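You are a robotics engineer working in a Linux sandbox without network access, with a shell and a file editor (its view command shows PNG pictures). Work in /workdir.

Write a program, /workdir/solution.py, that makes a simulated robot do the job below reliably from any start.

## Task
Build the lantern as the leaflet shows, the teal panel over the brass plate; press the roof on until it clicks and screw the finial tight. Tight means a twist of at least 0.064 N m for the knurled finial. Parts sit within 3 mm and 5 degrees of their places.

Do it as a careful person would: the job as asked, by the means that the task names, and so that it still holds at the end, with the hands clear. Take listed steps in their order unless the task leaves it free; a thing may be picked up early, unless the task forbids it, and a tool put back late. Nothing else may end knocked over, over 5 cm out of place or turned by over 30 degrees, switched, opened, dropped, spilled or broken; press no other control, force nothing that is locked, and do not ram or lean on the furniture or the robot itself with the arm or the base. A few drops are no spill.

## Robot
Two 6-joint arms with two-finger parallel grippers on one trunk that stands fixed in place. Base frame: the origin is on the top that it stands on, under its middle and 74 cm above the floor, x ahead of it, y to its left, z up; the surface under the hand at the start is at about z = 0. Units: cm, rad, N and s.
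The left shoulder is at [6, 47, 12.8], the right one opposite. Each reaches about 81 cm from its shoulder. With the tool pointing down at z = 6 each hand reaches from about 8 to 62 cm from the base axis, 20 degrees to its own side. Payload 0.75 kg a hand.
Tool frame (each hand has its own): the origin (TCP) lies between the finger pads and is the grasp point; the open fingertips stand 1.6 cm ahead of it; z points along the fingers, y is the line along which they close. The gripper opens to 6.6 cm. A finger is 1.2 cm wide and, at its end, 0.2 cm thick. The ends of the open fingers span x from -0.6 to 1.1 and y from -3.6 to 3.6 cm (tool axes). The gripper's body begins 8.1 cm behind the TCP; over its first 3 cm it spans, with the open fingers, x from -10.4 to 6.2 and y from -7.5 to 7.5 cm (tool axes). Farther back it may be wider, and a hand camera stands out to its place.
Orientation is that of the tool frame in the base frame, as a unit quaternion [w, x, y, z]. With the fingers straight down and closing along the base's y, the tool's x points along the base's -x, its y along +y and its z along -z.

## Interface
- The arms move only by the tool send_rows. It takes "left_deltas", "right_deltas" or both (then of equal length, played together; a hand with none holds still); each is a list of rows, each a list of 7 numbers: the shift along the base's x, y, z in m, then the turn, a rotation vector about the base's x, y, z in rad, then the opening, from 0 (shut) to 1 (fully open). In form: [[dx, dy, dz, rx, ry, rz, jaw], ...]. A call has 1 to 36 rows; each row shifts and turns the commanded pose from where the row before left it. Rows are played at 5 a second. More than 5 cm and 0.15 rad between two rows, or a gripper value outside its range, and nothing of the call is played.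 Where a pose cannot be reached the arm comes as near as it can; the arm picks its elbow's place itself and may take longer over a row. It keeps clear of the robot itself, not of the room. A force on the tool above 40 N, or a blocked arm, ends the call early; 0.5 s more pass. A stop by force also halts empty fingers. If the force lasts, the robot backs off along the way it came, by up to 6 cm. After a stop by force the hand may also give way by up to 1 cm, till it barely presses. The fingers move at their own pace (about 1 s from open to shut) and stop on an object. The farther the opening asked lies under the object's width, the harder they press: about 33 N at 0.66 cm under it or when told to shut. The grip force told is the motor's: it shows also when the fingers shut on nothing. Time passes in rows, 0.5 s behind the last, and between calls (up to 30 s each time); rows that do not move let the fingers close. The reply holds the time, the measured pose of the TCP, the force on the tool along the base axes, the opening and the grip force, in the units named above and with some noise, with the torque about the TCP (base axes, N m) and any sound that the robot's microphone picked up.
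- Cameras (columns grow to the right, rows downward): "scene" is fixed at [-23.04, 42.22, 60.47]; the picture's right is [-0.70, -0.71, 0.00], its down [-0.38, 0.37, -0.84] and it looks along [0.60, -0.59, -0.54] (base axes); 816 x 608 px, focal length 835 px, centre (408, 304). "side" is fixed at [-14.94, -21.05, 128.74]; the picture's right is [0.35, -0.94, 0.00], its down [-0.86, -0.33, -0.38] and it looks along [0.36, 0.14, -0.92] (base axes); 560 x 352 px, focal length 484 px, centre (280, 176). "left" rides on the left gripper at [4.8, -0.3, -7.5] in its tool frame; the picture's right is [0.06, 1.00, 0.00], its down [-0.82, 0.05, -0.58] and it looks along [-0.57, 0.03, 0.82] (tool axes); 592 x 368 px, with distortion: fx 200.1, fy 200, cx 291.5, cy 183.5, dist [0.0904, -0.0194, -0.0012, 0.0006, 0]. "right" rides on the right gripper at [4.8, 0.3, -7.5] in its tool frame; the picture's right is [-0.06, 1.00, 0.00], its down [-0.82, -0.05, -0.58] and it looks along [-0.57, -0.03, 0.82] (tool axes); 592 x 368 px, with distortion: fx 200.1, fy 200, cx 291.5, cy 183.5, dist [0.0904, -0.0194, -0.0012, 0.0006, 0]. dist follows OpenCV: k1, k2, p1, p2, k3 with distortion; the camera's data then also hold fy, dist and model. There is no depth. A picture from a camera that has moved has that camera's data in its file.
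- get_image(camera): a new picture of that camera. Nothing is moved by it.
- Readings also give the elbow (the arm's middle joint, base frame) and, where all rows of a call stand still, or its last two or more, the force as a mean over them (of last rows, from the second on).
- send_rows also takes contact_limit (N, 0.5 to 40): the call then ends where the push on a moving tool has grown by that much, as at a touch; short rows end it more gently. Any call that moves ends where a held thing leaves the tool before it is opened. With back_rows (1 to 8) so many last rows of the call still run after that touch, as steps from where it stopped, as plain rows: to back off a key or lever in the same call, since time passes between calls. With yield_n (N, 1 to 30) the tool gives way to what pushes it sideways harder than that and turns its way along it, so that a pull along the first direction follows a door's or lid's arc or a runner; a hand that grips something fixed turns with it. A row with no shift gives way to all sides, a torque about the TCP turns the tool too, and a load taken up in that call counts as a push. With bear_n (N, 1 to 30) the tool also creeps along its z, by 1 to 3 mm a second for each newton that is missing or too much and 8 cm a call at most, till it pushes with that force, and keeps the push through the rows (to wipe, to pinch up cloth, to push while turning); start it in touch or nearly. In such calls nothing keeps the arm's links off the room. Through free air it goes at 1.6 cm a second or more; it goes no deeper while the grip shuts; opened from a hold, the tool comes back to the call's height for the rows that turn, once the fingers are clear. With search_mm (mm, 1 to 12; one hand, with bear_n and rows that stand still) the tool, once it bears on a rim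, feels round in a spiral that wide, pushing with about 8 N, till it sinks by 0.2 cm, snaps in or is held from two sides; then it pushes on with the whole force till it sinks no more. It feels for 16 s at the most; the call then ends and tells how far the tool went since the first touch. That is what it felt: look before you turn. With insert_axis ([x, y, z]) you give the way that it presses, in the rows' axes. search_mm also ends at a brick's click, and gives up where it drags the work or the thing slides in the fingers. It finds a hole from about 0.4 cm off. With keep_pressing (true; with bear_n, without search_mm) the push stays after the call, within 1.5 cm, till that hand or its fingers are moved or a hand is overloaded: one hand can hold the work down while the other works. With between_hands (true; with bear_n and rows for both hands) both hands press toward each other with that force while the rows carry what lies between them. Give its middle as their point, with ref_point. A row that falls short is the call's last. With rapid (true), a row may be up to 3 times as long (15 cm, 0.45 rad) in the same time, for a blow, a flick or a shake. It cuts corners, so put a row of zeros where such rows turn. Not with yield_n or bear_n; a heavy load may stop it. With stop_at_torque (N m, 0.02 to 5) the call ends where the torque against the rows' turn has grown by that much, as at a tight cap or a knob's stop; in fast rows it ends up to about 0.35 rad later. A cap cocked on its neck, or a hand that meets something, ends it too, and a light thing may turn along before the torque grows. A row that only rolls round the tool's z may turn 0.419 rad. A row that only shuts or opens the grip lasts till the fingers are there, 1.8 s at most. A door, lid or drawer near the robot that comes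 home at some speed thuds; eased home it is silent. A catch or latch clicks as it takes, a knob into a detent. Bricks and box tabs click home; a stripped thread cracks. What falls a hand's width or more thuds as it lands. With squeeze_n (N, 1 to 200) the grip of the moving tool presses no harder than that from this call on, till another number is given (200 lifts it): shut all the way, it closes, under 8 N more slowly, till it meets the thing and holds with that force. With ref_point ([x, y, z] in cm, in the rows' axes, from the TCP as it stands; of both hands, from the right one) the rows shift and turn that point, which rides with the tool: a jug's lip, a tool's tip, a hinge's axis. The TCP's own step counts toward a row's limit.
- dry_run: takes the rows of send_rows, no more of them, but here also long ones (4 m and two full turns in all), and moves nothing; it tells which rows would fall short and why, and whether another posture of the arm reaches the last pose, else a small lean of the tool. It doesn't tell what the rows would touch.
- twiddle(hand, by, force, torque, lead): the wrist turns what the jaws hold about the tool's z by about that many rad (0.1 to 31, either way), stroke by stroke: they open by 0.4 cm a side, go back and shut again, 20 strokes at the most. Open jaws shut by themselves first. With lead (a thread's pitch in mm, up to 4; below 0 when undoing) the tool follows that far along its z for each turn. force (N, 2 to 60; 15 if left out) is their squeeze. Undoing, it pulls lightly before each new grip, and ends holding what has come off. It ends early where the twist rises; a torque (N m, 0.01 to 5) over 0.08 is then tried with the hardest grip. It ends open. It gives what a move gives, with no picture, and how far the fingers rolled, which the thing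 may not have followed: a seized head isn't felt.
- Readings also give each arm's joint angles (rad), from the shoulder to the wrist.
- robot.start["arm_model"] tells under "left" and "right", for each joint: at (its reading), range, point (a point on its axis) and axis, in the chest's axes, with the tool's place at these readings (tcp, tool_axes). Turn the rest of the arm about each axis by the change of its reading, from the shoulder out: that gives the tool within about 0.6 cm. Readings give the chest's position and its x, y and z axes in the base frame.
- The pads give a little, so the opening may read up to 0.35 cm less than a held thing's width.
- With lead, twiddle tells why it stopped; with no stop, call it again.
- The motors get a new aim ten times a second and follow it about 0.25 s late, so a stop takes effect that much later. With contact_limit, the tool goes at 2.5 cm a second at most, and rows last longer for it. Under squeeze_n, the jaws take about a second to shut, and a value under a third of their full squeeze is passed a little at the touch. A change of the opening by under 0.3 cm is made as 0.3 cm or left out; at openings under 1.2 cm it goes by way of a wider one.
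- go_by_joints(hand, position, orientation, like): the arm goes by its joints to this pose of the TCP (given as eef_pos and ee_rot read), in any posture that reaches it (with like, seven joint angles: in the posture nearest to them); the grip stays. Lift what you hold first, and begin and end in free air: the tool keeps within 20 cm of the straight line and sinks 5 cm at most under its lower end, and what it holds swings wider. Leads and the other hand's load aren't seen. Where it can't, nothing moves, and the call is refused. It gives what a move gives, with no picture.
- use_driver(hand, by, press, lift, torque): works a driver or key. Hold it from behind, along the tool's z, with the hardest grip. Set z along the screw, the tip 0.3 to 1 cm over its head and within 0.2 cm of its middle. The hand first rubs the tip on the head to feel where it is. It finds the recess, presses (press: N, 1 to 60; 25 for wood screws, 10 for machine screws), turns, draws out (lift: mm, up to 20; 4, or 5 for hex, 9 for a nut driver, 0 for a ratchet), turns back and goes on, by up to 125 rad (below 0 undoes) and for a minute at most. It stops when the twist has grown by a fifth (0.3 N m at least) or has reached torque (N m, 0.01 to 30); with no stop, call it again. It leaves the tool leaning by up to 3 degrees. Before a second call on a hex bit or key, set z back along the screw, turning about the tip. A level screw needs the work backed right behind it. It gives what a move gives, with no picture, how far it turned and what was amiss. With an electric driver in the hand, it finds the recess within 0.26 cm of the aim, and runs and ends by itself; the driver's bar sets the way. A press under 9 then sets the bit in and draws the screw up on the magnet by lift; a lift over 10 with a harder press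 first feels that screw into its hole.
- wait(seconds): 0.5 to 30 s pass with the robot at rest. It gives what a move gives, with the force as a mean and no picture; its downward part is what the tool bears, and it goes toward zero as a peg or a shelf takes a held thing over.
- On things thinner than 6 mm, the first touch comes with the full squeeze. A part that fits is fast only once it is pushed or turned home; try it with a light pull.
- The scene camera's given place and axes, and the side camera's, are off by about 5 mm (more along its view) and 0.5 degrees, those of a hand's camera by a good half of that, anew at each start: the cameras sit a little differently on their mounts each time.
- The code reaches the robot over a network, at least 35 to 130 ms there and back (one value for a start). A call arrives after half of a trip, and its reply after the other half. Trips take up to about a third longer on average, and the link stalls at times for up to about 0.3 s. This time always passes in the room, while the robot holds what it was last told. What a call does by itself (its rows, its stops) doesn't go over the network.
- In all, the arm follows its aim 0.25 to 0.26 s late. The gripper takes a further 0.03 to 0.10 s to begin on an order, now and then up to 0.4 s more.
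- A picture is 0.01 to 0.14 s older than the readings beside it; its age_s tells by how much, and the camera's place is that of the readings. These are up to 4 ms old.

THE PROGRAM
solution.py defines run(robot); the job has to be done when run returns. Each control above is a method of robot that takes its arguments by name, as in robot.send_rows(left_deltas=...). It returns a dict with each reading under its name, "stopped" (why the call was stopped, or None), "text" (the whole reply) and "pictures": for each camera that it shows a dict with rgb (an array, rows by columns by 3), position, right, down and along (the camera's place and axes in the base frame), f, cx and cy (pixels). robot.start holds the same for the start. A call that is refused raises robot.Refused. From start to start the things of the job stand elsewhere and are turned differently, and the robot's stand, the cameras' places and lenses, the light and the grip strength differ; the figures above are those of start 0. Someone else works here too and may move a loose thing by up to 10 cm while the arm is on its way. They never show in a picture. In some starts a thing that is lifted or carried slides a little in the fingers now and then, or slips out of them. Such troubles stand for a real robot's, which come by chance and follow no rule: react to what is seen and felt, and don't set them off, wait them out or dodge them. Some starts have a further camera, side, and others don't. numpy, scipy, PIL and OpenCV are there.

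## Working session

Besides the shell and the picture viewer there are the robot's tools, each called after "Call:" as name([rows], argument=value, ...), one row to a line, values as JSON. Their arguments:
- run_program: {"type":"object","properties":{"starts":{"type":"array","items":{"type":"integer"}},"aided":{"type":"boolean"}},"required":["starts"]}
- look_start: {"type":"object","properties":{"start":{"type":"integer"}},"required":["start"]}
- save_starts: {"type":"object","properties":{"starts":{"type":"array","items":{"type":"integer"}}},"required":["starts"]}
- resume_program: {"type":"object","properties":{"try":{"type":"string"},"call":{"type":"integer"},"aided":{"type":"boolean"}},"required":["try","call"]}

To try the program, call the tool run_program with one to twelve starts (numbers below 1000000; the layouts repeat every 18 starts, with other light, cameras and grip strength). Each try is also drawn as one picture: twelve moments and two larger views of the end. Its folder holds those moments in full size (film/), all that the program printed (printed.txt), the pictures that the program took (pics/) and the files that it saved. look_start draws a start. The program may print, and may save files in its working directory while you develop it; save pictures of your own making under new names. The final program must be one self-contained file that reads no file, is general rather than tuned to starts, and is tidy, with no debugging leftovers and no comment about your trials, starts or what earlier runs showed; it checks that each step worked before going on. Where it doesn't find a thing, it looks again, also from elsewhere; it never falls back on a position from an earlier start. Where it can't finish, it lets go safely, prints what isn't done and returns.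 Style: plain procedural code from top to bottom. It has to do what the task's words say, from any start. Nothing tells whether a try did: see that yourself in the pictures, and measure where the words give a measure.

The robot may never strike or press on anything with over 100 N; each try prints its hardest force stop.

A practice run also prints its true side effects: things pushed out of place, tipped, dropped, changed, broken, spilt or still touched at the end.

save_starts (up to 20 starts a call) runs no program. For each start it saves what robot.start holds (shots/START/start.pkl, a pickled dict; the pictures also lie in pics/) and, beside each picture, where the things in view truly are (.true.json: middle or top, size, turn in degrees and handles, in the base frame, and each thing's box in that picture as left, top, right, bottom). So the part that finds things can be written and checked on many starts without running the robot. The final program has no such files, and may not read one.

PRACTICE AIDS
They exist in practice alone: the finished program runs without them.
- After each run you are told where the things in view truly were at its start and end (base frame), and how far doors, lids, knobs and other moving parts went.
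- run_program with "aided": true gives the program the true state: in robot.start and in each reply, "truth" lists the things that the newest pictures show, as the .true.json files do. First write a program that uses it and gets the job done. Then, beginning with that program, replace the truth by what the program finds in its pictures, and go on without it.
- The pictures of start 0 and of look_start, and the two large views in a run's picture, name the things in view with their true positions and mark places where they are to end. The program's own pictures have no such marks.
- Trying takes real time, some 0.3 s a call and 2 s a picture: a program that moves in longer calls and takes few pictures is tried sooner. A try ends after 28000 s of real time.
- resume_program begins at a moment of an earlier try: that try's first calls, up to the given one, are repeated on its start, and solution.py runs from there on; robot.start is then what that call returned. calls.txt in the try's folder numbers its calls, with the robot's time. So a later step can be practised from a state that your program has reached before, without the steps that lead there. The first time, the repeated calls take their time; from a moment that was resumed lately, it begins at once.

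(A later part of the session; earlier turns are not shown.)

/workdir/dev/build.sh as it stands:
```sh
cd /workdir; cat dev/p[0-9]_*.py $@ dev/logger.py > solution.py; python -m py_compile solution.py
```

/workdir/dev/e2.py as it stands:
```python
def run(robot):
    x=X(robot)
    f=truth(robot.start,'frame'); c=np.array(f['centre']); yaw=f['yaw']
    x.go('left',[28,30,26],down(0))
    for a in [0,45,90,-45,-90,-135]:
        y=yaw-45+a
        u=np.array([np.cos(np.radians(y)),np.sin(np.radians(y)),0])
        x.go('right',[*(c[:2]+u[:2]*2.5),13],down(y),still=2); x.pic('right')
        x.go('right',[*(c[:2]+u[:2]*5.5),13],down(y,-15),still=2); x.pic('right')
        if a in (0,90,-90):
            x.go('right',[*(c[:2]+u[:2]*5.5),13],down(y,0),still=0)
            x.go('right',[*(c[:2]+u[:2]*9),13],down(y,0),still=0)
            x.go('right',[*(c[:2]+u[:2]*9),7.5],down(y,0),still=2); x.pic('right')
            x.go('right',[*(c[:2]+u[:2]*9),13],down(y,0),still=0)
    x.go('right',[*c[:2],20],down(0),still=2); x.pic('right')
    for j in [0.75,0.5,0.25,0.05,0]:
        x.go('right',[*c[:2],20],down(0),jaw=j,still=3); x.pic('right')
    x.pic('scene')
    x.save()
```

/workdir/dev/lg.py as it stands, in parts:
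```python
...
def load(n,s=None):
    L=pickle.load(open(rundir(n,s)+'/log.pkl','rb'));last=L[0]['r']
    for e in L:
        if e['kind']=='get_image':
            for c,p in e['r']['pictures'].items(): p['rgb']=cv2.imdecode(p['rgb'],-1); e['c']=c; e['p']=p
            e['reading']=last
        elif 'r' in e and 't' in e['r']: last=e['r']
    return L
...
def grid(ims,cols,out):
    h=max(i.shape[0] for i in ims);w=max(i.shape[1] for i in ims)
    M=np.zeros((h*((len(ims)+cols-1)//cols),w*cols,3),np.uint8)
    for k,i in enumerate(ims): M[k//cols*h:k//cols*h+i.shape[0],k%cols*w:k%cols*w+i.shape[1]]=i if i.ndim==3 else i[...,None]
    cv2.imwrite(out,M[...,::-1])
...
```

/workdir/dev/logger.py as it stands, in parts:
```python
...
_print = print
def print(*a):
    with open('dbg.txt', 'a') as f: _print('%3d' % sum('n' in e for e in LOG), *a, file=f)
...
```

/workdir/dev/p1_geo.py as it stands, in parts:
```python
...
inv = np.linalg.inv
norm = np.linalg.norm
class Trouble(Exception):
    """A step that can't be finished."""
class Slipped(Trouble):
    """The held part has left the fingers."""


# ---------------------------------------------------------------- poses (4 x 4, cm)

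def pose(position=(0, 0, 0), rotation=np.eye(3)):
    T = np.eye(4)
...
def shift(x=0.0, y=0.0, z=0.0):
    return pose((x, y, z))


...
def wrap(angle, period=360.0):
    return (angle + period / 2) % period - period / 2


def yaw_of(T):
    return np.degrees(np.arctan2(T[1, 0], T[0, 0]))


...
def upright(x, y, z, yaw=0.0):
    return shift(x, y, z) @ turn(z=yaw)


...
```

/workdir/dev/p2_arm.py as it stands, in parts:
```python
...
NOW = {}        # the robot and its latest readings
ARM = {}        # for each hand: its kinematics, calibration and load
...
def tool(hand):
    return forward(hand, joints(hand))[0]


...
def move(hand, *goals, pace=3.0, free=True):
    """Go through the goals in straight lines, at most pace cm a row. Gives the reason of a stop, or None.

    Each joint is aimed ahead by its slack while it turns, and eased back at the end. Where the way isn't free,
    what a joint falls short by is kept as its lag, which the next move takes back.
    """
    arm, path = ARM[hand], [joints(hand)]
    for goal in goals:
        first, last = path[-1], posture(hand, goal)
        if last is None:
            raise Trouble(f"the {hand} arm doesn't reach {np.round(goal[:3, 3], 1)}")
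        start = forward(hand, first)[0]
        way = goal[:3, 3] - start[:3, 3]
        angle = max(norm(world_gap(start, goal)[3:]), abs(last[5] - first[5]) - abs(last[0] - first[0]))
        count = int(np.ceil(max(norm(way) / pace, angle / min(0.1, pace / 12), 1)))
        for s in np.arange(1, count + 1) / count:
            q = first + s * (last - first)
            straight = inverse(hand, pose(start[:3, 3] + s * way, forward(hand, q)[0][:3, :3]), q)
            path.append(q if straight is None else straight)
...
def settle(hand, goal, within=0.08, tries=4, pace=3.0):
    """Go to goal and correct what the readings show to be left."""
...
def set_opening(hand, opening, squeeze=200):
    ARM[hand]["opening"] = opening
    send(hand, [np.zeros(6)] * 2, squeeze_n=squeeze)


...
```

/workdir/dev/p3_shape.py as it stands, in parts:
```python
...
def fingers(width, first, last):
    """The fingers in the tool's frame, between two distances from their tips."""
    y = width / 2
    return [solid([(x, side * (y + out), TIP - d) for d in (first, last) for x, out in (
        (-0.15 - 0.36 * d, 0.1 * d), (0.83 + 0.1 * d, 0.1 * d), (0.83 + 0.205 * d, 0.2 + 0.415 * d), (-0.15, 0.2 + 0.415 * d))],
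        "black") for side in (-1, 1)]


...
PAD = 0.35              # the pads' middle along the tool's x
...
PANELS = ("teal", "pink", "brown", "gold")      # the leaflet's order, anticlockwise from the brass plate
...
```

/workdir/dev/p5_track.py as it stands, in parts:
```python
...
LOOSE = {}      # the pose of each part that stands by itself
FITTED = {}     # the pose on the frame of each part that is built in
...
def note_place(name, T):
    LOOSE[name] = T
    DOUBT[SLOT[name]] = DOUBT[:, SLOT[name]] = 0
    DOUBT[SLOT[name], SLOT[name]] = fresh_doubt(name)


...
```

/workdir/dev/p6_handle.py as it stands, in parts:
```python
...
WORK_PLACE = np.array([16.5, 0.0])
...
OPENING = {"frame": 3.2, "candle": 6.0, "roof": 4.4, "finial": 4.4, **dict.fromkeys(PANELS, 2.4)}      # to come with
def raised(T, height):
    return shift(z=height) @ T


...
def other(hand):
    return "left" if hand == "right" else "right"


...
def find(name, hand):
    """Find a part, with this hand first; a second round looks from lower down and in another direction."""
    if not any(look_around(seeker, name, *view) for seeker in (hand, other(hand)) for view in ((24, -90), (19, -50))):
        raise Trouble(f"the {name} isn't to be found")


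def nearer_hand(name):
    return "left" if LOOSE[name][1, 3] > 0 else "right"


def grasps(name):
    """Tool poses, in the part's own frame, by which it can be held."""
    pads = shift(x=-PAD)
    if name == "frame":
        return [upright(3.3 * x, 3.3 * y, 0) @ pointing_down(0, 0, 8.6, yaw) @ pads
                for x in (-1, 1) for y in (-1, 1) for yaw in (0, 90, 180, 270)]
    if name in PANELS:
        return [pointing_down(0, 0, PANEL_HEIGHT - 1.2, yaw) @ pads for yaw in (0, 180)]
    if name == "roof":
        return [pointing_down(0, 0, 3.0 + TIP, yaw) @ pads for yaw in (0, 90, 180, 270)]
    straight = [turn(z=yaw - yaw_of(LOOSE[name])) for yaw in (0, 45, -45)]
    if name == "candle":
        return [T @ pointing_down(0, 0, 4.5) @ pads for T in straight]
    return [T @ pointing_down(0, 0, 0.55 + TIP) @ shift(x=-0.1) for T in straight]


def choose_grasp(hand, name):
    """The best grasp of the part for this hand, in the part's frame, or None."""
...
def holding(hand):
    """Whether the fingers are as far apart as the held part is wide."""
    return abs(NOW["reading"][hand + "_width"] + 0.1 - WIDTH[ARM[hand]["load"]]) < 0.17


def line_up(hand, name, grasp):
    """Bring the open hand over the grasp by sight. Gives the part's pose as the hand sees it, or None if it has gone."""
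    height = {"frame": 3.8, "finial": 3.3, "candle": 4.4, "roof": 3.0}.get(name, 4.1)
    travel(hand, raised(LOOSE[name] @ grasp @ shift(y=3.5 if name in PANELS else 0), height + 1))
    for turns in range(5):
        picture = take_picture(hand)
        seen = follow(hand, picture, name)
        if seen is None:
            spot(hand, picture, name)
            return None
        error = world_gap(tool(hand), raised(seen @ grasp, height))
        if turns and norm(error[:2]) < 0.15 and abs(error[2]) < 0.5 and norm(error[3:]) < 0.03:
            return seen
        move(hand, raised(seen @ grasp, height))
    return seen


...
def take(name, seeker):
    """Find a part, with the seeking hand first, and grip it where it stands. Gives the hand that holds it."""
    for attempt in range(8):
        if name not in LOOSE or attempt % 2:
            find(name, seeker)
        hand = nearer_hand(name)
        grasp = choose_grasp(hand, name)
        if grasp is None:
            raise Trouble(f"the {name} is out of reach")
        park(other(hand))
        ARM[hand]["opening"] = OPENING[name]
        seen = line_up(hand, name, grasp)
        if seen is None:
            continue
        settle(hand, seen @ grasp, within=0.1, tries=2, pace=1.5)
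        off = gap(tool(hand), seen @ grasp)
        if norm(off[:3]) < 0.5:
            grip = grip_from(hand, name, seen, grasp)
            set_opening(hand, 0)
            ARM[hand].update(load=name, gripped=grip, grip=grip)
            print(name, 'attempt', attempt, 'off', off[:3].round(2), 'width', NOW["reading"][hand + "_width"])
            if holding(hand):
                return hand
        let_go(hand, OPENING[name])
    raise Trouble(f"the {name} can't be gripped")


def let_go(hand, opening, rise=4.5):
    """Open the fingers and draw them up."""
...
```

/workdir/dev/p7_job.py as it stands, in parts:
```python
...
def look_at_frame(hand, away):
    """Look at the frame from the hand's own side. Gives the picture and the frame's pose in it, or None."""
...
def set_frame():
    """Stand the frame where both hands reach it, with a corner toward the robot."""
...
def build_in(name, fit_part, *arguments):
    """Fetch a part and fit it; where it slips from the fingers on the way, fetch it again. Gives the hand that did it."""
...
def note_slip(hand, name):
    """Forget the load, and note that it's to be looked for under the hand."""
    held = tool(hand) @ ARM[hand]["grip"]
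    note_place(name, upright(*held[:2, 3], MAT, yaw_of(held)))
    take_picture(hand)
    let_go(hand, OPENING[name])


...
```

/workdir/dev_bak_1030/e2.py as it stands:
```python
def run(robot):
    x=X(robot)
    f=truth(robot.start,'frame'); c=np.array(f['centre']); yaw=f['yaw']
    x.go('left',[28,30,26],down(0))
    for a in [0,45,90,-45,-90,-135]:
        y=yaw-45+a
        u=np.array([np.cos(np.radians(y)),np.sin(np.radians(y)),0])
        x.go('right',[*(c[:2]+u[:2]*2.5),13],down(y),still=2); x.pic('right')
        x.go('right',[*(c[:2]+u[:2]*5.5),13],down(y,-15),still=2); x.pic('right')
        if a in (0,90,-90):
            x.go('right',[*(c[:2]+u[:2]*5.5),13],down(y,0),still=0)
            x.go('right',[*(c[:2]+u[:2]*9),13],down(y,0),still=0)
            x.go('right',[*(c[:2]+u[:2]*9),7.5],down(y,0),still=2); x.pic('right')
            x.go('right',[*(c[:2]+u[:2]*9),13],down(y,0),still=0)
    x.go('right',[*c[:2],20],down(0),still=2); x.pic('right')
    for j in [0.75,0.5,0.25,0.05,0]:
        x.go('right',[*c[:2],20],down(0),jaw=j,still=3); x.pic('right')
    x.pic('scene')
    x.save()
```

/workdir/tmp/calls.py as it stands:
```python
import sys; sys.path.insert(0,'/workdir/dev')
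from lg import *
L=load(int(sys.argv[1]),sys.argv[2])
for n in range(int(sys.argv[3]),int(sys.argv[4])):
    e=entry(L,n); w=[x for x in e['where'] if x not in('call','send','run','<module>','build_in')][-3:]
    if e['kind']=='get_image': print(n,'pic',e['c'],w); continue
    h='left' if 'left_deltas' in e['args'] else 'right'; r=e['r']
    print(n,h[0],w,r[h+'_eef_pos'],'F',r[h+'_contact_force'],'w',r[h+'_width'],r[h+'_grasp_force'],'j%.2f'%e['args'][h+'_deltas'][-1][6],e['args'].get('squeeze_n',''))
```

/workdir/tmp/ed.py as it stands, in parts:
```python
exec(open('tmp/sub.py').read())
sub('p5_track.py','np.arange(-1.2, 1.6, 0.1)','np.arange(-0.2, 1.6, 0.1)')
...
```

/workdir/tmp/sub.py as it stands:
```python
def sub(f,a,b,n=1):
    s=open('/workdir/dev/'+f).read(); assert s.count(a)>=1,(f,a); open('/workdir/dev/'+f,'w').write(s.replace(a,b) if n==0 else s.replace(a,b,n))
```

```bash
cd /workdir && cat dev/p7_job.py dev/logger.py
```

```text
# ---------------------------------------------------------------- the leaflet's steps

LIGHT_GRIP = 2.0        # N: a panel can swivel in it, and so follows its grooves without pushing the frame about
STROKE = 5.0            # rad that the wrist turns the finial between two grips
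THREAD = 0.65           # how high the finial stands over the roof's collar when it is just set on


def look_at_frame(hand, away):
    """Look at the frame from the hand's own side. Gives the picture and the frame's pose in it, or None."""
    park(other(hand))
    x, y = LOOSE["frame"][:2, 3]
    ARM[hand]["opening"] = FULL_OPENING
    travel(hand, pointing_down(x, y + SIDE[hand] * away, 13, -90 * SIDE[hand]))
    picture = take_picture(hand)
    return picture, see(hand, picture, "frame")


def set_frame():
    """Stand the frame where both hands reach it, with a corner toward the robot."""
    for _ in range(4):
        hand = take("frame", "right")
        start = tool(hand) @ ARM[hand]["grip"]
        goal = upright(*WORK_PLACE, 0, yaw_of(start) + wrap(45 - yaw_of(start), 90))
        down = goal @ inv(ARM[hand]["grip"])
        move(hand, raised(tool(hand), 2.2), pace=1.0)
        move(hand, raised(down, 2.2), pace=2.0)
        kept = holding(hand)
        settle(hand, down, within=0.15, tries=2, pace=0.8)
        let_go(hand, 3.2)
        note_place("frame", goal)
        if look_at_frame(hand, 11)[1] is None:
            find("frame", hand)
        print('frame at', LOOSE["frame"][:3, 3].round(2), yaw_of(LOOSE["frame"]).round(1), kept)
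        if norm(LOOSE["frame"][:2, 3] - WORK_PLACE) < 2 and abs(wrap(yaw_of(LOOSE["frame"]) - 45, 90)) < 15:
            return hand
    raise Trouble("the frame can't be set down within reach")


def plate_scores(picture, frame):
    """For each side of the base that faces the camera: how much yellower and brighter its middle is than its ends."""
    scores = {}
    for side in range(4):
        T = frame @ turn(z=90 * side) @ shift(0, -4.5, 0.75)
        middle, ends = (apply(T, [(x, 0, z) for x in xs for z in (-0.1, 0.1)]) for xs in ((-1, -0.5, 0, 0.5, 1), (-3, -2.4, 2.4, 3)))
        pixels = project(picture, np.vstack([middle, ends]))
        if apply(inv(T), picture["pose"][:3, 3])[1] < -3 and sample(picture["clear"], pixels).min() > 0.99:
            yellow = -sample(picture["tones"], pixels)[:, 1]
            scores[side] = np.median(yellow[:len(middle)]) - np.median(yellow[len(middle):])
    return scores


def find_plate(hand):
    """Look at the frame's base from the sides. Gives the turn from the frame's -y side to the one with the brass plate."""
    for hand, away in [(h, away) for away in (11, 15, 7) for h in (hand, other(hand))]:
        picture, seen = look_at_frame(hand, away)
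        scores = {} if seen is None else plate_scores(picture, seen)
        if scores and max(scores.values()) > 0.1:
            return turn(z=90 * max(scores, key=scores.get))
    raise Trouble("the brass plate isn't to be seen")


def see_frame(hand, picture):
    """The frame's pose as the hand sees it; where this picture doesn't show it, it is looked for."""
    frame = see(hand, picture, "frame")
    if frame is None:
        print('frame lost')
        here = inv(LOOSE["frame"]) @ tool(hand)
        if not look_around(hand, "frame"):
            raise Trouble("the frame isn't to be found")
        travel(hand, LOOSE["frame"] @ here)
    return LOOSE["frame"] if frame is None else frame


def hover(hand, place, within, looks=6):
    """Bring the held part to a place over the frame by sight. Gives the frame's pose as the hand sees it."""
    for turns in range(looks):
        picture = take_picture(hand)
        held = see_load(hand, picture)
        frame = see_frame(hand, picture)
        error = gap(frame @ place, tool(hand) @ ARM[hand]["grip"])
        if turns == looks - 1 or (norm(error[:2] / within) < 1 and abs(error[2]) < 0.25 and norm(error[3:]) < 0.025):
            print('  hover', turns, held, error[:3].round(2), 'grip', ARM[hand]["grip"][:3, 3].round(2), tr(ARM[hand]["load"]))
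            return frame
        carry(hand, frame @ place, pace=1.5)


def lower(hand, *places, pace=0.4, point=(0, 0, 0)):
    """Move the held part through places where it may meet something. Gives how far a point of it ends off the last one."""
    carry(hand, *places, pace=pace, free=False)
    if ARM[hand]["load"] not in PANELS or places[-1][2, 3] > POST_TOP - 0.5:    # deeper down, the posts hide a panel's ends
        see_load(hand, take_picture(hand))
    off = apply(tool(hand) @ ARM[hand]["grip"] - places[-1], point) @ places[-1][:3, :3]
    print('  lower', off.round(2), tr(ARM[hand]["load"]))
    return off


def choose_seat(hand, seats, headroom, yaw=0.0):
    frame, grip = LOOSE["frame"], ARM[hand]["grip"]
    goal = best_reached(hand, [frame @ seat @ inv(grip) for seat in seats], headroom, yaw)
    if goal is None:
        raise Trouble("the frame is out of reach")
    return inv(frame) @ goal @ grip


def leave(hand, seat, opening, rise):
    """Let go of the held part and tell whether it is then seen on its seat; where it isn't, it is gripped again."""
    arm, name = ARM[hand], ARM[hand]["load"]
    FITTED[name] = seat
    let_go(hand, opening, rise)
    for _ in range(2):
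        picture = take_picture(hand)
        frame = see_frame(hand, picture)
        off = see_seat(hand, picture, name, frame)
        print('  left', name, None if off is None else off.round(2), np.round(NOW["share"], 2), tr(name))
        if off is not None and abs(off).max() < 0.28:
            return True
        move(hand, raised(frame @ seat @ inv(arm["gripped"]), rise + 1.5))
    del FITTED[name]
    settle(hand, frame @ seat @ inv(arm["gripped"]), within=0.15, tries=2, pace=1.0)
    set_opening(hand, 0)
    arm.update(load=name, grip=arm["gripped"])
    return False


def fit_candle(hand):
    own = yaw_of(tool(hand) @ ARM[hand]["grip"]) - heading(tool(hand))
    seat = choose_seat(hand, [upright(0, 0, FLOOR, yaw + own) for yaw in (0, 90, 180, 270)], 10, 20)
    travel(hand, LOOSE["frame"] @ raised(seat, 9.5) @ inv(ARM[hand]["grip"]))
    frame = hover(hand, raised(seat, 9.2), 0.3)
    for _ in range(8):
        carry(hand, frame @ raised(seat, 0.9), pace=1.5)
        frame = hover(hand, raised(seat, 0.9), 0.12)
        if lower(hand, frame @ seat)[2] < 0.35 and leave(hand, seat, 5.0, 8):
            return
    raise Trouble("the candle doesn't go into its ring")


def runs_free(hand, place):
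    """Whether the panel, loosely held at this place, is in both grooves: then it follows a firm push."""
    for depth in (2, 3.5):
        set_opening(hand, 0)
        lag = lower(hand, raised(place, -depth), pace=0.6)[2]
        if lag > 1.4:
            break
        set_opening(hand, 0, LIGHT_GRIP)
        if lag < 0.7:
            return True
    set_opening(hand, 0)
    return False


def fit_panel(hand, side):
    """Slide the held panel down the grooves; it leans at first, so that one corner enters after the other."""
    arm = ARM[hand]
    seat = choose_seat(hand, [side @ upright(0, -GROOVE, FLOOR, yaw) for yaw in (0, 180)], 9)
    near = np.sign(arm["grip"][0, 0])       # which end of the panel is under the camera
    corner = np.array([near * PANEL_WIDTH / 2, 0, 0])

    def leaning(lean, inward, depth):
        return seat @ shift(-near * inward, 0, POST_TOP - FLOOR - depth) @ pose(corner) @ turn(y=near * lean) @ pose(-corner)

    for _ in range(12):
        travel(hand, LOOSE["frame"] @ leaning(8, 0.12, -1.0) @ inv(arm["grip"]))
        frame = hover(hand, leaning(8, 0.12, -0.5), (0.17, 0.08))
        if abs(slip_of(hand)[4]) < 0.17 and slip_of(hand)[2] < 1.0:
            off = lower(hand, frame @ leaning(8, 0.12, 0.2), frame @ leaning(8, 0.03, 0.55), point=corner)
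            if off[2] > 0.38 or near * off[0] < -0.24:
                # leave the groove by its open side: drawn straight up, a corner can lock in it and lift the frame
                carry(hand, frame @ leaning(8, 0.8, 0.3), frame @ leaning(8, 0.7, -0.7), pace=0.5)
                continue
            set_opening(hand, 0, LIGHT_GRIP)
            way_in = [frame @ leaning(*stage) for stage in ((7, -0.25, 0.65), (0, -0.35, 0.9), (-2, -0.25, 2))]
            carry(hand, *way_in, pace=0.4, free=False)
            if runs_free(hand, way_in[-1]):
                for deeper in (0.15, 0.6, 0.6):
                    carry(hand, frame @ leaning(-1, -0.12, POST_TOP - FLOOR + deeper), pace=0.8, free=False)
                    if leave(hand, seat, 1.8, 4.5):
                        return
            bottom = apply(tool(hand) @ arm["grip"], SHAPES[arm["load"]][0]["corners"])[:, 2].min()
            move(hand, raised(tool(hand), POST_TOP + 1.5 - bottom), pace=0.8)
            see_load(hand, take_picture(hand))
        square_panel(hand)
    raise Trouble(f"the {arm['load']} panel doesn't go into its grooves")


def fit_roof(hand):
    """Set the held roof on the posts and press it until it clicks. It hides the frame, so that is sighted from beside it."""
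    seat = choose_seat(hand, [upright(0, 0, POST_TOP - 0.6, yaw) for yaw in (0, 90, 180, 270)], 3, 20)
    for _ in range(4):
        aside = shift(*(LOOSE["frame"] @ seat @ inv(ARM[hand]["grip"]))[:3, 1] * 11)
        aside[:3, 3] *= np.sign(aside[1, 3]) * SIDE[hand]
        place = inv(LOOSE["frame"]) @ aside @ LOOSE["frame"] @ raised(seat, 1.6)
        travel(hand, LOOSE["frame"] @ place @ inv(ARM[hand]["grip"]))
        frame = hover(hand, place, 0.5)
        settle(hand, frame @ raised(seat, 1.2) @ inv(ARM[hand]["grip"]))
        NOW["heard"] = ""
        if lower(hand, frame @ seat)[2] < 0.5:
            for force in (20, 26, 30, 33):
                send(hand, [np.zeros(6)] * 10, bear_n=force)
                if NOW["heard"]:
                    break
            print('  pressed', force, NOW["heard"])
            ease_off(hand, force)
        if "snap" in NOW["heard"] or "click" in NOW["heard"]:
            FITTED["roof"] = seat
            return let_go(hand, 4.0)
        move(hand, raised(tool(hand), 2), pace=0.8)
    raise Trouble("the roof doesn't click home")


def over_stud(hand, frame, height):
    """The tool's pose on the lantern's axis, with the wrist wound back for a stroke."""
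    goal = pointing_down(*frame[:2, 3], frame[2, 3] + height)
    if posture(hand, goal) is None:
        raise Trouble("the lantern is out of reach")
    return goal @ turn(z=np.degrees(-STROKE / 2 - posture(hand, goal)[5]))


def fit_finial(hand):
    """Set the held finial on the stud and give it a first stroke."""
    bottom = FITTED["roof"][2, 3] + COLLAR_TOP + THREAD
    held = over_stud(hand, LOOSE["frame"], bottom + 2) @ ARM[hand]["grip"]
    seat = upright(0, 0, bottom, yaw_of(inv(LOOSE["frame"]) @ held))
    travel(hand, LOOSE["frame"] @ raised(seat, 1.5) @ inv(ARM[hand]["grip"]))
    for _ in range(8):
        frame = hover(hand, raised(seat, 0.85), 0.08)
        if lower(hand, frame @ raised(seat, -0.1), pace=0.25)[2] < 0.27:
            FITTED["finial"] = seat
            ARM[hand]["load"] = None
            roll(hand, STROKE, bear_n=4)
            ease_off(hand, 4)
            return
        move(hand, raised(tool(hand), 0.8), pace=0.8)
    raise Trouble("the finial doesn't go onto its stud")


def regrip_finial(hand):
    """Open, wind the wrist back and grip the finial anew by sight. Gives how far it still stands above the collar."""
    set_opening(hand, 3.8)
    roll(hand, -STROKE / 2 - joints(hand)[5], 0.4)
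    for turns in range(5):
        picture = take_picture(hand)
        frame = follow(hand, picture, "frame", turned=8)
        frame = see_frame(hand, picture) if frame is None else frame
        off = see_seat(hand, picture, "finial", frame)
        if off is not None:
            FITTED["finial"] = raised(FITTED["finial"], off[2])
        goal = over_stud(hand, frame, FITTED["finial"][2, 3] + 0.75 + TIP) @ shift(x=-0.05)
        error = world_gap(tool(hand), goal)
        if turns == 4 or (norm(error[:2]) < 0.15 and abs(error[2]) < 0.25):
            break
        move(hand, goal)
    print('  regrip', turns, 'z %.2f' % FITTED["finial"][2, 3], np.round(NOW["share"], 2), tr('finial'))
    set_opening(hand, 0)
    return FITTED["finial"][2, 3] - FITTED["roof"][2, 3] - COLLAR_TOP


def tighten_finial(hand):
    """Turn the finial stroke by stroke till the twist rises; then try it with a fresh grip and a short turn."""
    stopped = None
    for _ in range(20):
        left, trying = regrip_finial(hand), stopped
        before = joints(hand)[5]
        if trying:
            stopped = roll(hand, 0.5, 0.04, bear_n=9, stop_at_torque=0.12)
        else:
            stopped = roll(hand, STROKE, bear_n=6, stop_at_torque=0.1)
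        r = NOW["reading"]
        print('  stroke %.2f' % (joints(hand)[5] - before), 'M', r[hand + "_moment"][2], 'w', r[hand + "_width"], 'z %.2f' % tool(hand)[2, 3], 'left %.2f' % left)
        if not stopped:
            ease_off(hand, 9 if trying else 6)
        elif trying and left < 0.25:
            return let_go(hand, 4.4)
    raise Trouble("the finial doesn't come tight")


def build_in(name, fit_part, *arguments):
    """Fetch a part and fit it; where it slips from the fingers on the way, fetch it again. Gives the hand that did it."""
    for _ in range(4):
        hand = take(name, "left" if name in PANELS else "right")
        del LOOSE[name]
        try:
            move(hand, raised(tool(hand), 2.5), pace=0.8)
            fit_part(hand, *arguments)
            return hand
        except Slipped as slip:
            print(slip)
            note_slip(hand, name)
    raise Trouble(f"the {name} keeps slipping")


def note_slip(hand, name):
    """Forget the load, and note that it's to be looked for under the hand."""
    held = tool(hand) @ ARM[hand]["grip"]
    note_place(name, upright(*held[:2, 3], MAT, yaw_of(held)))
    take_picture(hand)
    let_go(hand, OPENING[name])


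def clear_hands():
    """Set down what the hands still hold, open them and draw them back."""
    for hand, arm in ARM.items():
        try:
            if arm["load"]:
                stand_aside(hand)
        except (Trouble, NOW["robot"].Refused) as trouble:
            print(f"The {arm['load']} isn't set down: {trouble}.")
        try:
            if arm["opening"] == 0:
                let_go(hand, OPENING[arm["load"] or "finial"])
            park(hand)
        except (Trouble, NOW["robot"].Refused) as trouble:
            print(f"The {hand} hand isn't drawn back: {trouble}.")


def run(robot):
    set_up_arms(robot)
    start_tracking()
    try:
        for hand in ARM:
            see(hand, hand_picture(hand, robot.start["pictures"][hand]), "frame")
        front = find_plate(set_frame())
        build_in("candle", fit_candle)
        for n, name in enumerate(PANELS):
            build_in(name, fit_panel, front @ turn(z=90 * n))
        build_in("roof", fit_roof)
        tighten_finial(build_in("finial", fit_finial))
        _print("The lantern is built.")
    except (Trouble, robot.Refused) as trouble:
        missing = [f"fitting the {name}" for name in ("candle", *PANELS, "roof", "finial") if name not in FITTED]
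        _print(f"Stopped: {trouble}. Not done: {', '.join(missing + ['tightening the finial'])}.")
    clear_hands()


# ---- practice logger (not part of the final program)
import pickle as _pk, time as _tm, traceback as _tb, copy as _cp
LOG = []
def note(**k):
    LOG.append(dict(kind='note', **k))
def _state():
    return _cp.deepcopy(dict(ARM=ARM, LOOSE=LOOSE, FITTED=FITTED, DOUBT=DOUBT))
class _Logged:
    def __init__(s, r):
        s._r = r; s.start = r.start; s.Refused = r.Refused; s.n = 0
        LOG.append(dict(kind='start', r=r.start))
    def __getattr__(s, name):
        def call(**k):
            st = _state()
            r = getattr(s._r, name)(**k); s.n += 1
            rr = dict(r)
            if name == 'get_image':
                rr['pictures'] = {c: {**p, 'rgb': cv2.imencode('.png', p['rgb'])[1]} for c, p in r['pictures'].items()}
            LOG.append(dict(kind=name, args=k, r=rr, n=s.n, state=st, where=[f.name for f in _tb.extract_stack()[:-1]][-6:]))
            if r.get('stopped'): print('   [call %d %s stopped: %s]' % (s.n, name, r['stopped']))
            for l in r['text'].split('\n'):
                if name != 'get_image' and not l.startswith(('left', 'right', 't:', 'chest')): print('   [call %d: %s]' % (s.n, l))
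            return r
        return call
_print = print
def print(*a):
    with open('dbg.txt', 'a') as f: _print('%3d' % sum('n' in e for e in LOG), *a, file=f)
_run = run
def run(robot):
    t0 = _tm.time()
    np.set_printoptions(precision=2, suppress=True, linewidth=200)
    try:
        _run(_Logged(robot))
    except Exception as e:
        _tb.print_exc(file=open('dbg.txt', 'a')); _print(repr(e))
    finally:
        _print('real %.0f s, cpu %.0f s' % (_tm.time() - t0, _tm.process_time()))
        _pk.dump(LOG, open('log.pkl', 'wb'))
_KEY = dict(frame='lantern frame', candle='battery candle', roof='lantern roof', finial='knurled finial', **{n: n + ' lantern panel' for n in PANELS})
def tr(name):
    """true pose of a part relative to the frame, in the axes of the believed frame's nearest symmetric variant"""
    e = next((e for e in LOG[::-1] if e.get('kind') == 'get_image'), None)
    T = {n: t for t in (e['r'].get('truth', []) if e else []) for n, k in _KEY.items() if t['name'] == k}
    if name not in T or 'frame' not in T: return ''
    f, t = T['frame'], T[name]
    p = apply(inv(upright(*f['centre'][:2], 0, f['yaw'])), t['centre'])
    return 'T(%.2f %.2f) z%s y%d t%d F%s %d t%d' % (p[0], p[1], t['foot_top_z'][0], wrap(t['yaw'] - f['yaw'], 90), t['tilt'], f['centre'][:2], f['yaw'], f['tilt'])
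```

```bash
cd /workdir && ls runs | sed 's/_start/ /' | awk '{a[$1]=a[$1]" "$2} END{for(k in a) print k":"a[k]}' | sort | tail -32; grep -l "left the tool" runs/*/dbg.txt runs/*/printed.txt 2>/dev/null | while read f; do echo $f; grep -m2 "left the tool" $f; done; cat dev/lg.py dev/resume.py tmp/e2.py
```

```text
002: 2
003: 2
004: 9
005: 10
006: 10
007: 9
008: 0
009: 1 2 3 4 5 6 7 8
010: 1 7
011: 7
012: 7
013: 7
014: 1 3
015: 3
016: 3
017: 3
018: 3
019: 3
020: 3
021: 3
022: 3
023: 1 4
024: 1
025: 1
026: 11 12 13 14 15 16
027: 18 21 22 24 26 28 33 35
028: 11
029: 11 12 13 14 15 16
030: 16
031: 16
032: 36 37 38 39 40 41 42 43 44 45 46 47
033: 48 49 50 51 52 53 61 62 72 73 74 75
runs/033_start48/dbg.txt
197    [call 197 send_rows stopped: stopped in row 6 (right hand): the held thing left the tool; the commanded pose is now the measured one]
197    [call 197: stopped in row 6 (right hand): the held thing left the tool; the commanded pose is now the measured one]
runs/033_start49/dbg.txt
163    [call 163 send_rows stopped: stopped in row 13 (right hand): the held thing left the tool; the commanded pose is now the measured one]
163    [call 163: stopped in row 13 (right hand): the held thing left the tool; the commanded pose is now the measured one]
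runs/016_start3/printed.txt
 18    [call 18 send_rows stopped: stopped in row 6 (right hand): the held thing left the tool; the commanded pose is now the measured one]
 18    [call 18: stopped in row 6 (right hand): the held thing left the tool; the commanded pose is now the measured one]
# helpers to load practice logs
import pickle,glob,sys,types,numpy as np,cv2
np.set_printoptions(precision=2,suppress=True,linewidth=220)
def rundir(n,s=None):
    if n<0: return sorted(glob.glob('/workdir/runs/*'))[n]
    return sorted(glob.glob('/workdir/runs/%03d_start%s'%(n,'*' if s is None else s)))[0]
def load(n,s=None):
    L=pickle.load(open(rundir(n,s)+'/log.pkl','rb'));last=L[0]['r']
    for e in L:
        if e['kind']=='get_image':
            for c,p in e['r']['pictures'].items(): p['rgb']=cv2.imdecode(p['rgb'],-1); e['c']=c; e['p']=p
            e['reading']=last
        elif 'r' in e and 't' in e['r']: last=e['r']
    return L
class Fake:
    def __init__(s,start): s.start=start
def src(*names):
    return ''.join(open('/workdir/dev/'+n).read() for n in names)
def grid(ims,cols,out):
    h=max(i.shape[0] for i in ims);w=max(i.shape[1] for i in ims)
    M=np.zeros((h*((len(ims)+cols-1)//cols),w*cols,3),np.uint8)
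    for k,i in enumerate(ims): M[k//cols*h:k//cols*h+i.shape[0],k%cols*w:k%cols*w+i.shape[1]]=i if i.ndim==3 else i[...,None]
    cv2.imwrite(out,M[...,::-1])
def restore(G,e):
    """put the program's state as it was before the call of entry e"""
    import copy
    st=copy.deepcopy(e['state'])
    for k in ('ARM','LOOSE','FITTED'): G[k].clear(); G[k].update(st[k])
    G['DOUBT'][:]=st['DOUBT']
    G['NOW']['reading']=e['reading']
def entry(L,n): return next(e for e in L if e.get('n')==n)
# usage: resume.py run start call experiment.py : builds solution.py that goes on after that call; experiment defines exp(robot)
import sys,base64,os; sys.path.insert(0,'/workdir/dev')
from lg import *
L=load(int(sys.argv[1]),sys.argv[2]); n=int(sys.argv[3])
st=entry(L,n+1)['state']
last=[e['r'] for e in L if e.get('n',0)<=n and 'r' in e and 't' in e['r']][-1]
last={k:v for k,v in last.items() if k not in('pictures','truth')}
blob=base64.b64encode(pickle.dumps((st,last))).decode()
open('/workdir/tmp/res_part.py','w').write(open(sys.argv[4]).read()+'''
def run(robot):
    import pickle,base64
    st,last=pickle.loads(base64.b64decode(%r))
    for k in ('ARM','LOOSE','FITTED'): globals()[k].update(st[k])
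    DOUBT[:]=st['DOUBT']; NOW.update(st.get('NOW',{})); NOW.update(robot=robot,reading=robot.start if 't' in robot.start else last)
    exp(robot)
'''%blob)
os.system('sh /workdir/dev/build.sh tmp/res_part.py')
def exp(robot):
    hand='left'; NOW['heard']=''
    held=inv(LOOSE['frame'])@tool(hand)@ARM[hand]['grip']
    side=min([turn(z=90*k) for k in range(4)],key=lambda S: norm((S@upright(0,-GROOVE,FLOOR)-held)[:2,3]))
    bottom = apply(tool(hand) @ ARM[hand]["grip"], SHAPES["teal"][0]["corners"])[:, 2].min()
    move(hand, raised(tool(hand), max(0.5, POST_TOP + 1.5 - bottom)), pace=0.8)
    print(see_load(hand, take_picture(hand)), slip_of(hand), tr(ARM[hand]['load']))
    square_panel(hand)
    fit_panel(hand,side)
```

```bash
cd /workdir && python -c "
import sys; sys.path.insert(0,'dev')
from lg import *
import glob,json
ims=[]
for s in (12,13,2,7):
    f=sorted(glob.glob('shots/%d/pics/*scene.png'%s))[0]
    ims.append(cv2.resize(cv2.imread(f)[...,::-1],None,fx=0.75,fy=0.75,interpolation=cv2.INTER_AREA))
grid(ims,2,'tmp/a.png')
import collections
D=collections.defaultdict(list)
for s in range(18):
    seen={}
    for f in glob.glob('shots/%d/pics/*.true.json'%s):
        J=json.load(open(f)); J=J if isinstance(J,list) else J.get('things',J)
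        for t in J: seen[t['name']]=t
    for n,t in seen.items(): D[n].append(t.get('centre',t.get('top'))[:2]+[max(t['size'][:2]),t['size'][-1]])
for n,v in D.items():
    v=np.array(v); print(n,len(v),v.min(0),v.max(0))
"

```

```text
Traceback (most recent call last):
  File "<string>", line 17, in <module>
    for n,t in seen.items(): D[n].append(t.get('centre',t.get('top'))[:2]+[max(t['size'][:2]),t['size'][-1]])
                                                                               ~^^^^^^^^
KeyError: 'size'
```

```bash
cd /workdir && python -c "
import glob,json,collections,numpy as np
np.set_printoptions(precision=1,suppress=True)
D=collections.defaultdict(list)
for s in range(18):
    seen={}
    for f in glob.glob('shots/%d/pics/*.true.json'%s):
        J=json.load(open(f)); J=J if isinstance(J,list) else J.get('things',J)
        for t in J: seen[t['name']]=t
    for n,t in seen.items(): D[n].append(t['centre'][:2]+t['foot_top_z'])
for n,v in D.items():
    v=np.array(v); print(n,len(v),v.min(0),v.max(0))
print(t)
"

```

```text
Traceback (most recent call last):
  File "<string>", line 10, in <module>
    for n,t in seen.items(): D[n].append(t['centre'][:2]+t['foot_top_z'])
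                                                         ~^^^^^^^^^^^^^^
KeyError: 'foot_top_z'
```

View /workdir/tmp/a.png

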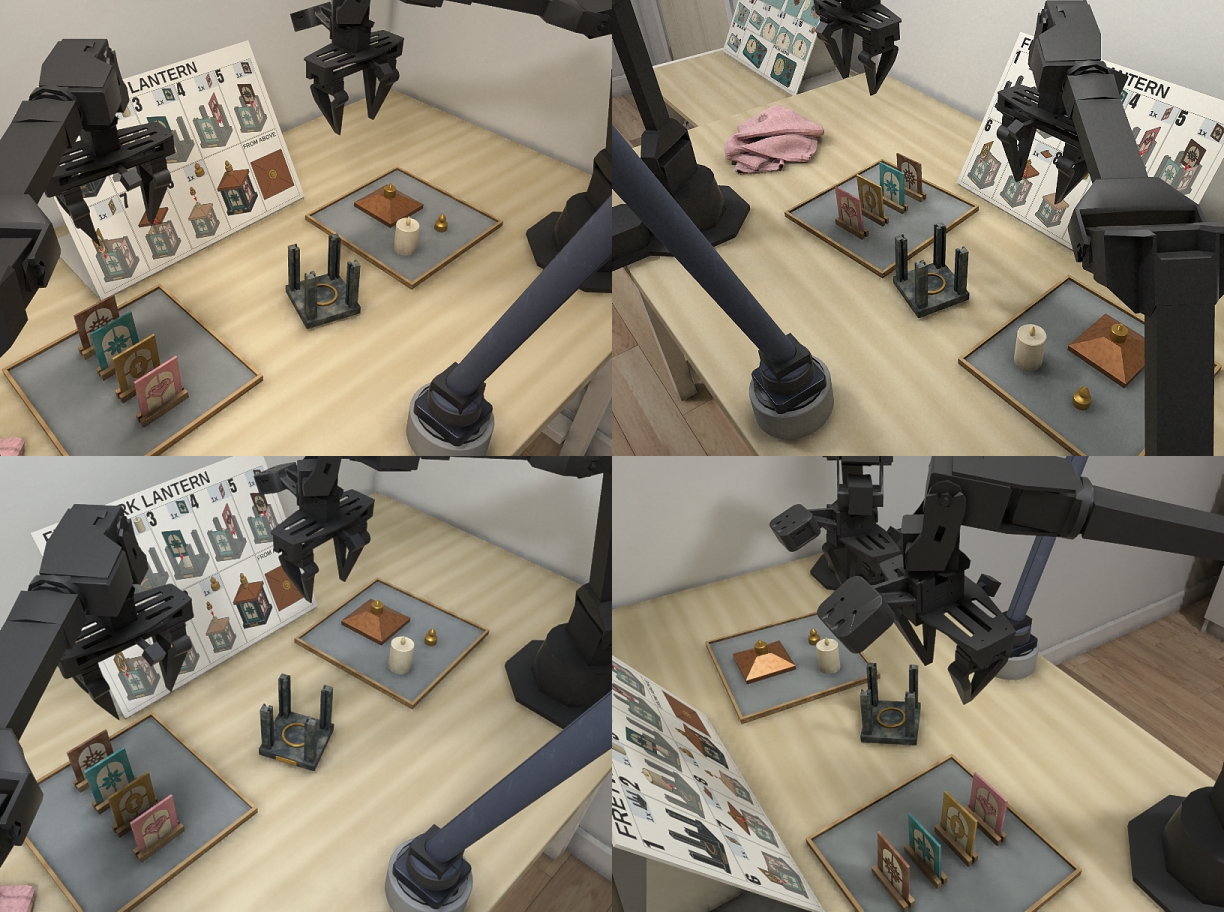

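```bash
cd /workdir && cat > tmp/ed1.py <<'EOF'
exec(open('tmp/sub.py').read())
sub('dev/p1_geo.py','''    """The held part has left the fingers."""
''','''    """The held part has left the fingers."""


class Astray(Trouble):
    """A place isn't where the hand sees or reaches it."""
''')
sub('dev/p2_arm.py','''raise Trouble(f"the {hand} arm doesn't reach''','''raise Astray(f"the {hand} arm doesn't reach''')
sub('dev/p6_handle.py','''def grasps(name):
    """Tool poses, in the part's own frame, by which it can be held."""
    pads = shift(x=-PAD)
    if name == "frame":
''','''def handles(name):
    """The parts by which a thing is held: the frame by its roof or its panels, once those are in."""
    if name == "frame" and "roof" in FITTED:
        return ["roof"]
    return [part for part in PANELS if name == "frame" and part in FITTED] or [name]


def grasps(name):
    """Tool poses, in the part's own frame, by which it can be held."""
    pads = shift(x=-PAD)
    if name not in handles(name):
        return [FITTED[part] @ G for part in handles(name) for G in grasps(part)]
    if name == "frame":
''')
sub('dev/p6_handle.py','''WIDTH[ARM[hand]["load"]]) < 0.17''','''WIDTH[handles(ARM[hand]["load"])[0]]) < 0.17''')
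sub('dev/p6_handle.py','''.get(name, 4.1)''','''.get(handles(name)[0], 4.1)''')
sub('dev/p6_handle.py','''    for attempt in range(8):
        if name not in LOOSE or attempt % 2:''','''    opening = OPENING[handles(name)[0]]
    for attempt in range(8):
        if name not in LOOSE or attempt % 2:''')
sub('dev/p6_handle.py','''ARM[hand]["opening"] = OPENING[name]''','''ARM[hand]["opening"] = opening''')
sub('dev/p6_handle.py','''        let_go(hand, OPENING[name])
    raise''','''        let_go(hand, opening)
    raise''')
sub('dev/p6_handle.py','''def nearer_hand(name):
    return "left" if LOOSE[name][1, 3] > 0 else "right"
''','''def hand_for(name):
    """The hand on the part's side, unless that is loaded."""
    hand = "left" if LOOSE[name][1, 3] > 0 else "right"
    return other(hand) if ARM[hand]["load"] else hand
''')
sub('dev/p6_handle.py','hand = nearer_hand(name)','hand = hand_for(name)')
sub('dev/p7_job.py',open('dev/p7_job.py').read().split('def set_frame():')[1].split('def plate_scores')[0],'''
    """Stand the frame where both hands reach it, with a corner toward the robot. Held by a panel, it is slid there."""
    lift = 0.3 if handles("frame")[0] in PANELS else 2.2
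    for _ in range(4):
        hand = take("frame", hand_for("frame") if "frame" in LOOSE else "right")
        start, opening = tool(hand) @ ARM[hand]["grip"], OPENING[handles("frame")[0]]
        goal = upright(*WORK_PLACE, 0, yaw_of(start) + wrap(45 - yaw_of(start), 90))
        down = goal @ inv(ARM[hand]["grip"])
        try:
            move(hand, raised(tool(hand), lift), pace=1.0)
            move(hand, raised(down, lift), pace=min(2.0, 3 * lift))
            settle(hand, down, within=0.15, tries=2, pace=0.8)
        except Slipped as slip:
            print(slip)
        held = tool(hand) @ ARM[hand]["grip"]
        let_go(hand, opening)
        note_place("frame", upright(*held[:2, 3], 0, yaw_of(held)))
        if look_at_frame(hand, 11)[1] is None:
            find("frame", hand)
        print('frame at', LOOSE["frame"][:3, 3].round(2), yaw_of(LOOSE["frame"]).round(1))
        if frame_in_place():
            return hand
    raise Trouble("the frame can't be set down within reach")


def frame_in_place():
    return norm(LOOSE["frame"][:2, 3] - WORK_PLACE) < 2 and abs(wrap(yaw_of(LOOSE["frame"]) - 45, 90)) < 15


def fetch_frame(hand):
    """Find the frame with this free hand, and set it back if it has been moved to where the hand reaches it."""
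    find("frame", hand)
    print('frame found at', LOOSE["frame"][:3, 3].round(2), yaw_of(LOOSE["frame"]).round(1))
    if not frame_in_place() and choose_grasp(hand, "frame") is not None:
        set_frame()


''')
sub('dev/p7_job.py','''    if frame is None:
        print('frame lost')
''','''    if frame is None:
        print('frame lost')
        if ARM[hand]["load"]:
            raise Astray("the frame isn't where it was")
''')
sub('dev/p7_job.py','raise Trouble("the frame is out of reach")','raise Astray("the frame is out of reach")')
sub('dev/p7_job.py','raise Trouble("the lantern is out of reach")','raise Astray("the lantern is out of reach")')
sub('dev/p7_job.py',open('dev/p7_job.py').read().split('def build_in(name, fit_part, *arguments):')[1].split('def note_slip')[0],'''
    """Take a part and fit it. Where it slips, it is taken again; where the frame has been moved, that is fetched back."""
    for _ in range(6):
        hand = next((hand for hand in ARM if ARM[hand]["load"] == name), None)
        try:
            if hand:
                fetch_frame(other(hand))
            else:
                hand = take(name, "left" if name in PANELS else "right")
                del LOOSE[name]
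                move(hand, raised(tool(hand), 2.5), pace=0.8)
            fit_part(hand, *arguments)
            return hand
        except Astray as trouble:
            print(trouble)
        except Slipped as slip:
            print(slip)
            note_slip(hand, name)
    raise Trouble(f"the {name} can't be brought to the frame")


''')
EOF
python tmp/ed1.py && python tmp/calls.py 33 74 48 70 | cut -c1-170
```

```text
Traceback (most recent call last):
  File "/workdir/tmp/ed1.py", line 2, in <module>
    sub('dev/p1_geo.py','''    """The held part has left the fingers."""
    ~~~^^^^^^^^^^^^^^^^^^^^^^^^^^^^^^^^^^^^^^^^^^^^^^^^^^^^^^^^^^^^^^^^^
  File "<string>", line 2, in sub
FileNotFoundError: [Errno 2] No such file or directory: '/workdir/dev/dev/p1_geo.py'
```

```bash
cd /workdir && cat tmp/sub.py && sed -i "s#sub('dev/#sub('#" tmp/ed1.py && python tmp/ed1.py && python tmp/calls.py 33 74 48 70 | cut -c1-150
```

```text
def sub(f,a,b,n=1):
    s=open('/workdir/dev/'+f).read(); assert s.count(a)>=1,(f,a); open('/workdir/dev/'+f,'w').write(s.replace(a,b) if n==0 else s.replace(a,b,n))
48 pic right ['fit_candle', 'lower', 'take_picture']
49 r ['leave', 'let_go', 'set_opening'] [17.02, -0.09, 6.0] F [2.1, 5.7, 1.4] w 5.04 0.1 j0.76 200
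50 r ['leave', 'let_go', 'move'] [16.96, -0.1, 13.49] F [0.7, 3.4, -0.7] w 5.04 0.1 j0.76 
51 pic right ['fit_candle', 'leave', 'take_picture']
52 r ['park', 'travel', 'move'] [32.74, -30.15, 24.29] F [-0.8, 1.2, -2.1] w 5.04 0.0 j0.76 
53 l ['look_around', 'travel', 'move'] [33.19, 23.75, 23.98] F [1.9, -1.6, 1.5] w 6.6 0.0 j1.00 
54 pic left ['<genexpr>', 'look_around', 'take_picture']
55 l ['line_up', 'travel', 'move'] [41.85, 19.5, 12.42] F [0.1, -1.3, 0.6] w 2.43 0.1 j0.36 
56 pic left ['take', 'line_up', 'take_picture']
57 l ['take', 'line_up', 'move'] [38.66, 19.3, 11.32] F [5.3, -4.7, -0.9] w 2.43 0.0 j0.36 
58 pic left ['take', 'line_up', 'take_picture']
59 l ['take', 'line_up', 'move'] [38.38, 19.4, 11.47] F [2.4, -4.1, -0.4] w 2.43 0.1 j0.36 
60 pic left ['take', 'line_up', 'take_picture']
61 l ['take', 'settle', 'move'] [38.39, 19.2, 7.65] F [0.8, -1.1, 0.5] w 2.43 0.1 j0.36 
62 l ['take', 'settle', 'move'] [38.33, 19.28, 7.22] F [2.3, -1.4, 0.8] w 2.43 0.0 j0.36 
63 l ['take', 'set_opening'] [38.33, 19.29, 7.22] F [2.1, -0.9, 1.0] w 0.18 27.6 j0.00 200
64 l ['move'] [38.31, 19.29, 9.47] F [1.6, -1.8, -0.8] w 0.18 28.0 j0.00 
65 l ['fit_panel', 'travel', 'move'] [13.59, 1.57, 18.02] F [-0.5, 12.2, -5.6] w 0.18 28.5 j0.00 
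66 pic left ['fit_panel', 'hover', 'take_picture']
67 l ['look_around', 'travel', 'move'] [17.63, 2.47, 23.89] F [2.8, -14.2, 7.1] w 0.18 28.4 j0.00 
68 pic left ['see_frame', 'look_around', 'take_picture']
69 l ['look_around', 'travel', 'move'] [27.72, 2.77, 24.42] F [-7.4, 16.3, -10.2] w 0.18 27.9 j0.00 
```

```bash
cd /workdir && cat > tmp/e3.py <<'EOF'
def truth(*keys):
    r=NOW['robot'].get_image(camera='scene')
    for t in r.get('truth',[]):
        if any(k in t['name'] for k in keys): _print(t['name'],t['centre'],t.get('yaw'),t.get('tilt'),t.get('foot_top_z'))
def exp(robot):
    NOW['heard']=''
    truth('frame','teal')
    T=tool('left')
    move('left',raised(T,12)); truth('frame','teal')
    G=T.copy(); G[:3,3]=(13.6,1.6,21.5)
    move('left',G,pace=4.0); truth('frame','teal')
EOF
python dev/resume.py 33 74 64 tmp/e3.py
```

```text
(no output)
```

Call:
resume_program(try="033_start74", call=64, aided=true)

```text
start 74: the program ran to its end; ended at 102 s after 5 calls; force stops 0; side effects: lan teal is still touched; picture: runs/034_start74/film.png
truly, at the start (base frame, cm): lantern frame middle [28.4, -5.2, 4.8], turned -155.0 degrees; teal lantern panel middle [38.3, 19.7, 4.5], turned -90.0 degrees; pink lantern panel middle [28.0, 19.7, 4.5], turned -90.0 degrees; brown lantern panel middle [43.0, 19.8, 4.5], turned -90.0 degrees; gold lantern panel middle [33.0, 19.7, 4.5], turned -90.0 degrees; battery candle middle [28.2, -29.1, 3.9], turned -85.0 degrees; lantern roof middle [38.8, -35.1, 3.2], turned -85.0 degrees; knurled finial middle [28.6, -38.1, 2.1], turned -85.0 degrees; panel tray middle [35.6, 19.7, 0.9], turned -90.0 degrees; lantern tray middle [34.3, -34.6, 0.6], turned -85.0 degrees; fretwork lantern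 leaflet middle [59.6, -10.2, 13.3], turned -90.0 degrees; pink t-shirt middle [31.5, 45.7, 2.2], its own corners (two of the hem, then the upper outer ends) [[33.8, 40.6, 0.3], [30.9, 46.1, 0.2], [37.7, 48.9, 0.1], [20.0, 41.3, 0.2]], the middle of its top edge [28.0, 50.2, 0.2], 22% lying open
truly, at the end (base frame, cm): lantern frame middle [16.6, -0.2, 4.8], turned -134.0 degrees; teal lantern panel middle [13.1, 1.8, 17.8], turned -90.0 degrees; pink lantern panel middle [28.0, 19.7, 4.5], turned -90.0 degrees; brown lantern panel middle [43.0, 19.8, 4.5], turned -90.0 degrees; gold lantern panel middle [33.0, 19.7, 4.5], turned -90.0 degrees; battery candle middle [16.6, -0.3, 5.0], turned -38.0 degrees; lantern roof middle [38.8, -35.1, 3.2], turned -85.0 degrees; knurled finial middle [28.6, -38.1, 2.1], turned -85.0 degrees; lantern tray middle [34.3, -34.6, 0.6], turned -85.0 degrees; panel tray middle [35.6, 19.7, 0.9], turned -90.0 degrees; fretwork lantern leaflet middle [59.6, -10.2, 13.3], turned -90.0 degrees
lantern frame [16.6, -0.2, 4.8] -134.0 0 [0.0, 9.6]
teal lantern panel [38.2, 19.7, 6.8] -90.0 2 [2.8, 10.7]
lantern frame [16.6, -0.2, 4.8] -134.0 0 [0.0, 9.6]
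teal lantern panel [38.3, 19.7, 18.7] -90.0 2 [14.7, 22.6]
lantern frame [16.6, -0.2, 4.8] -134.0 0 [0.0, 9.6]
teal lantern panel [13.1, 1.8, 17.8] -90.0 2 [13.8, 21.8]
real 5 s, cpu 1 s
```

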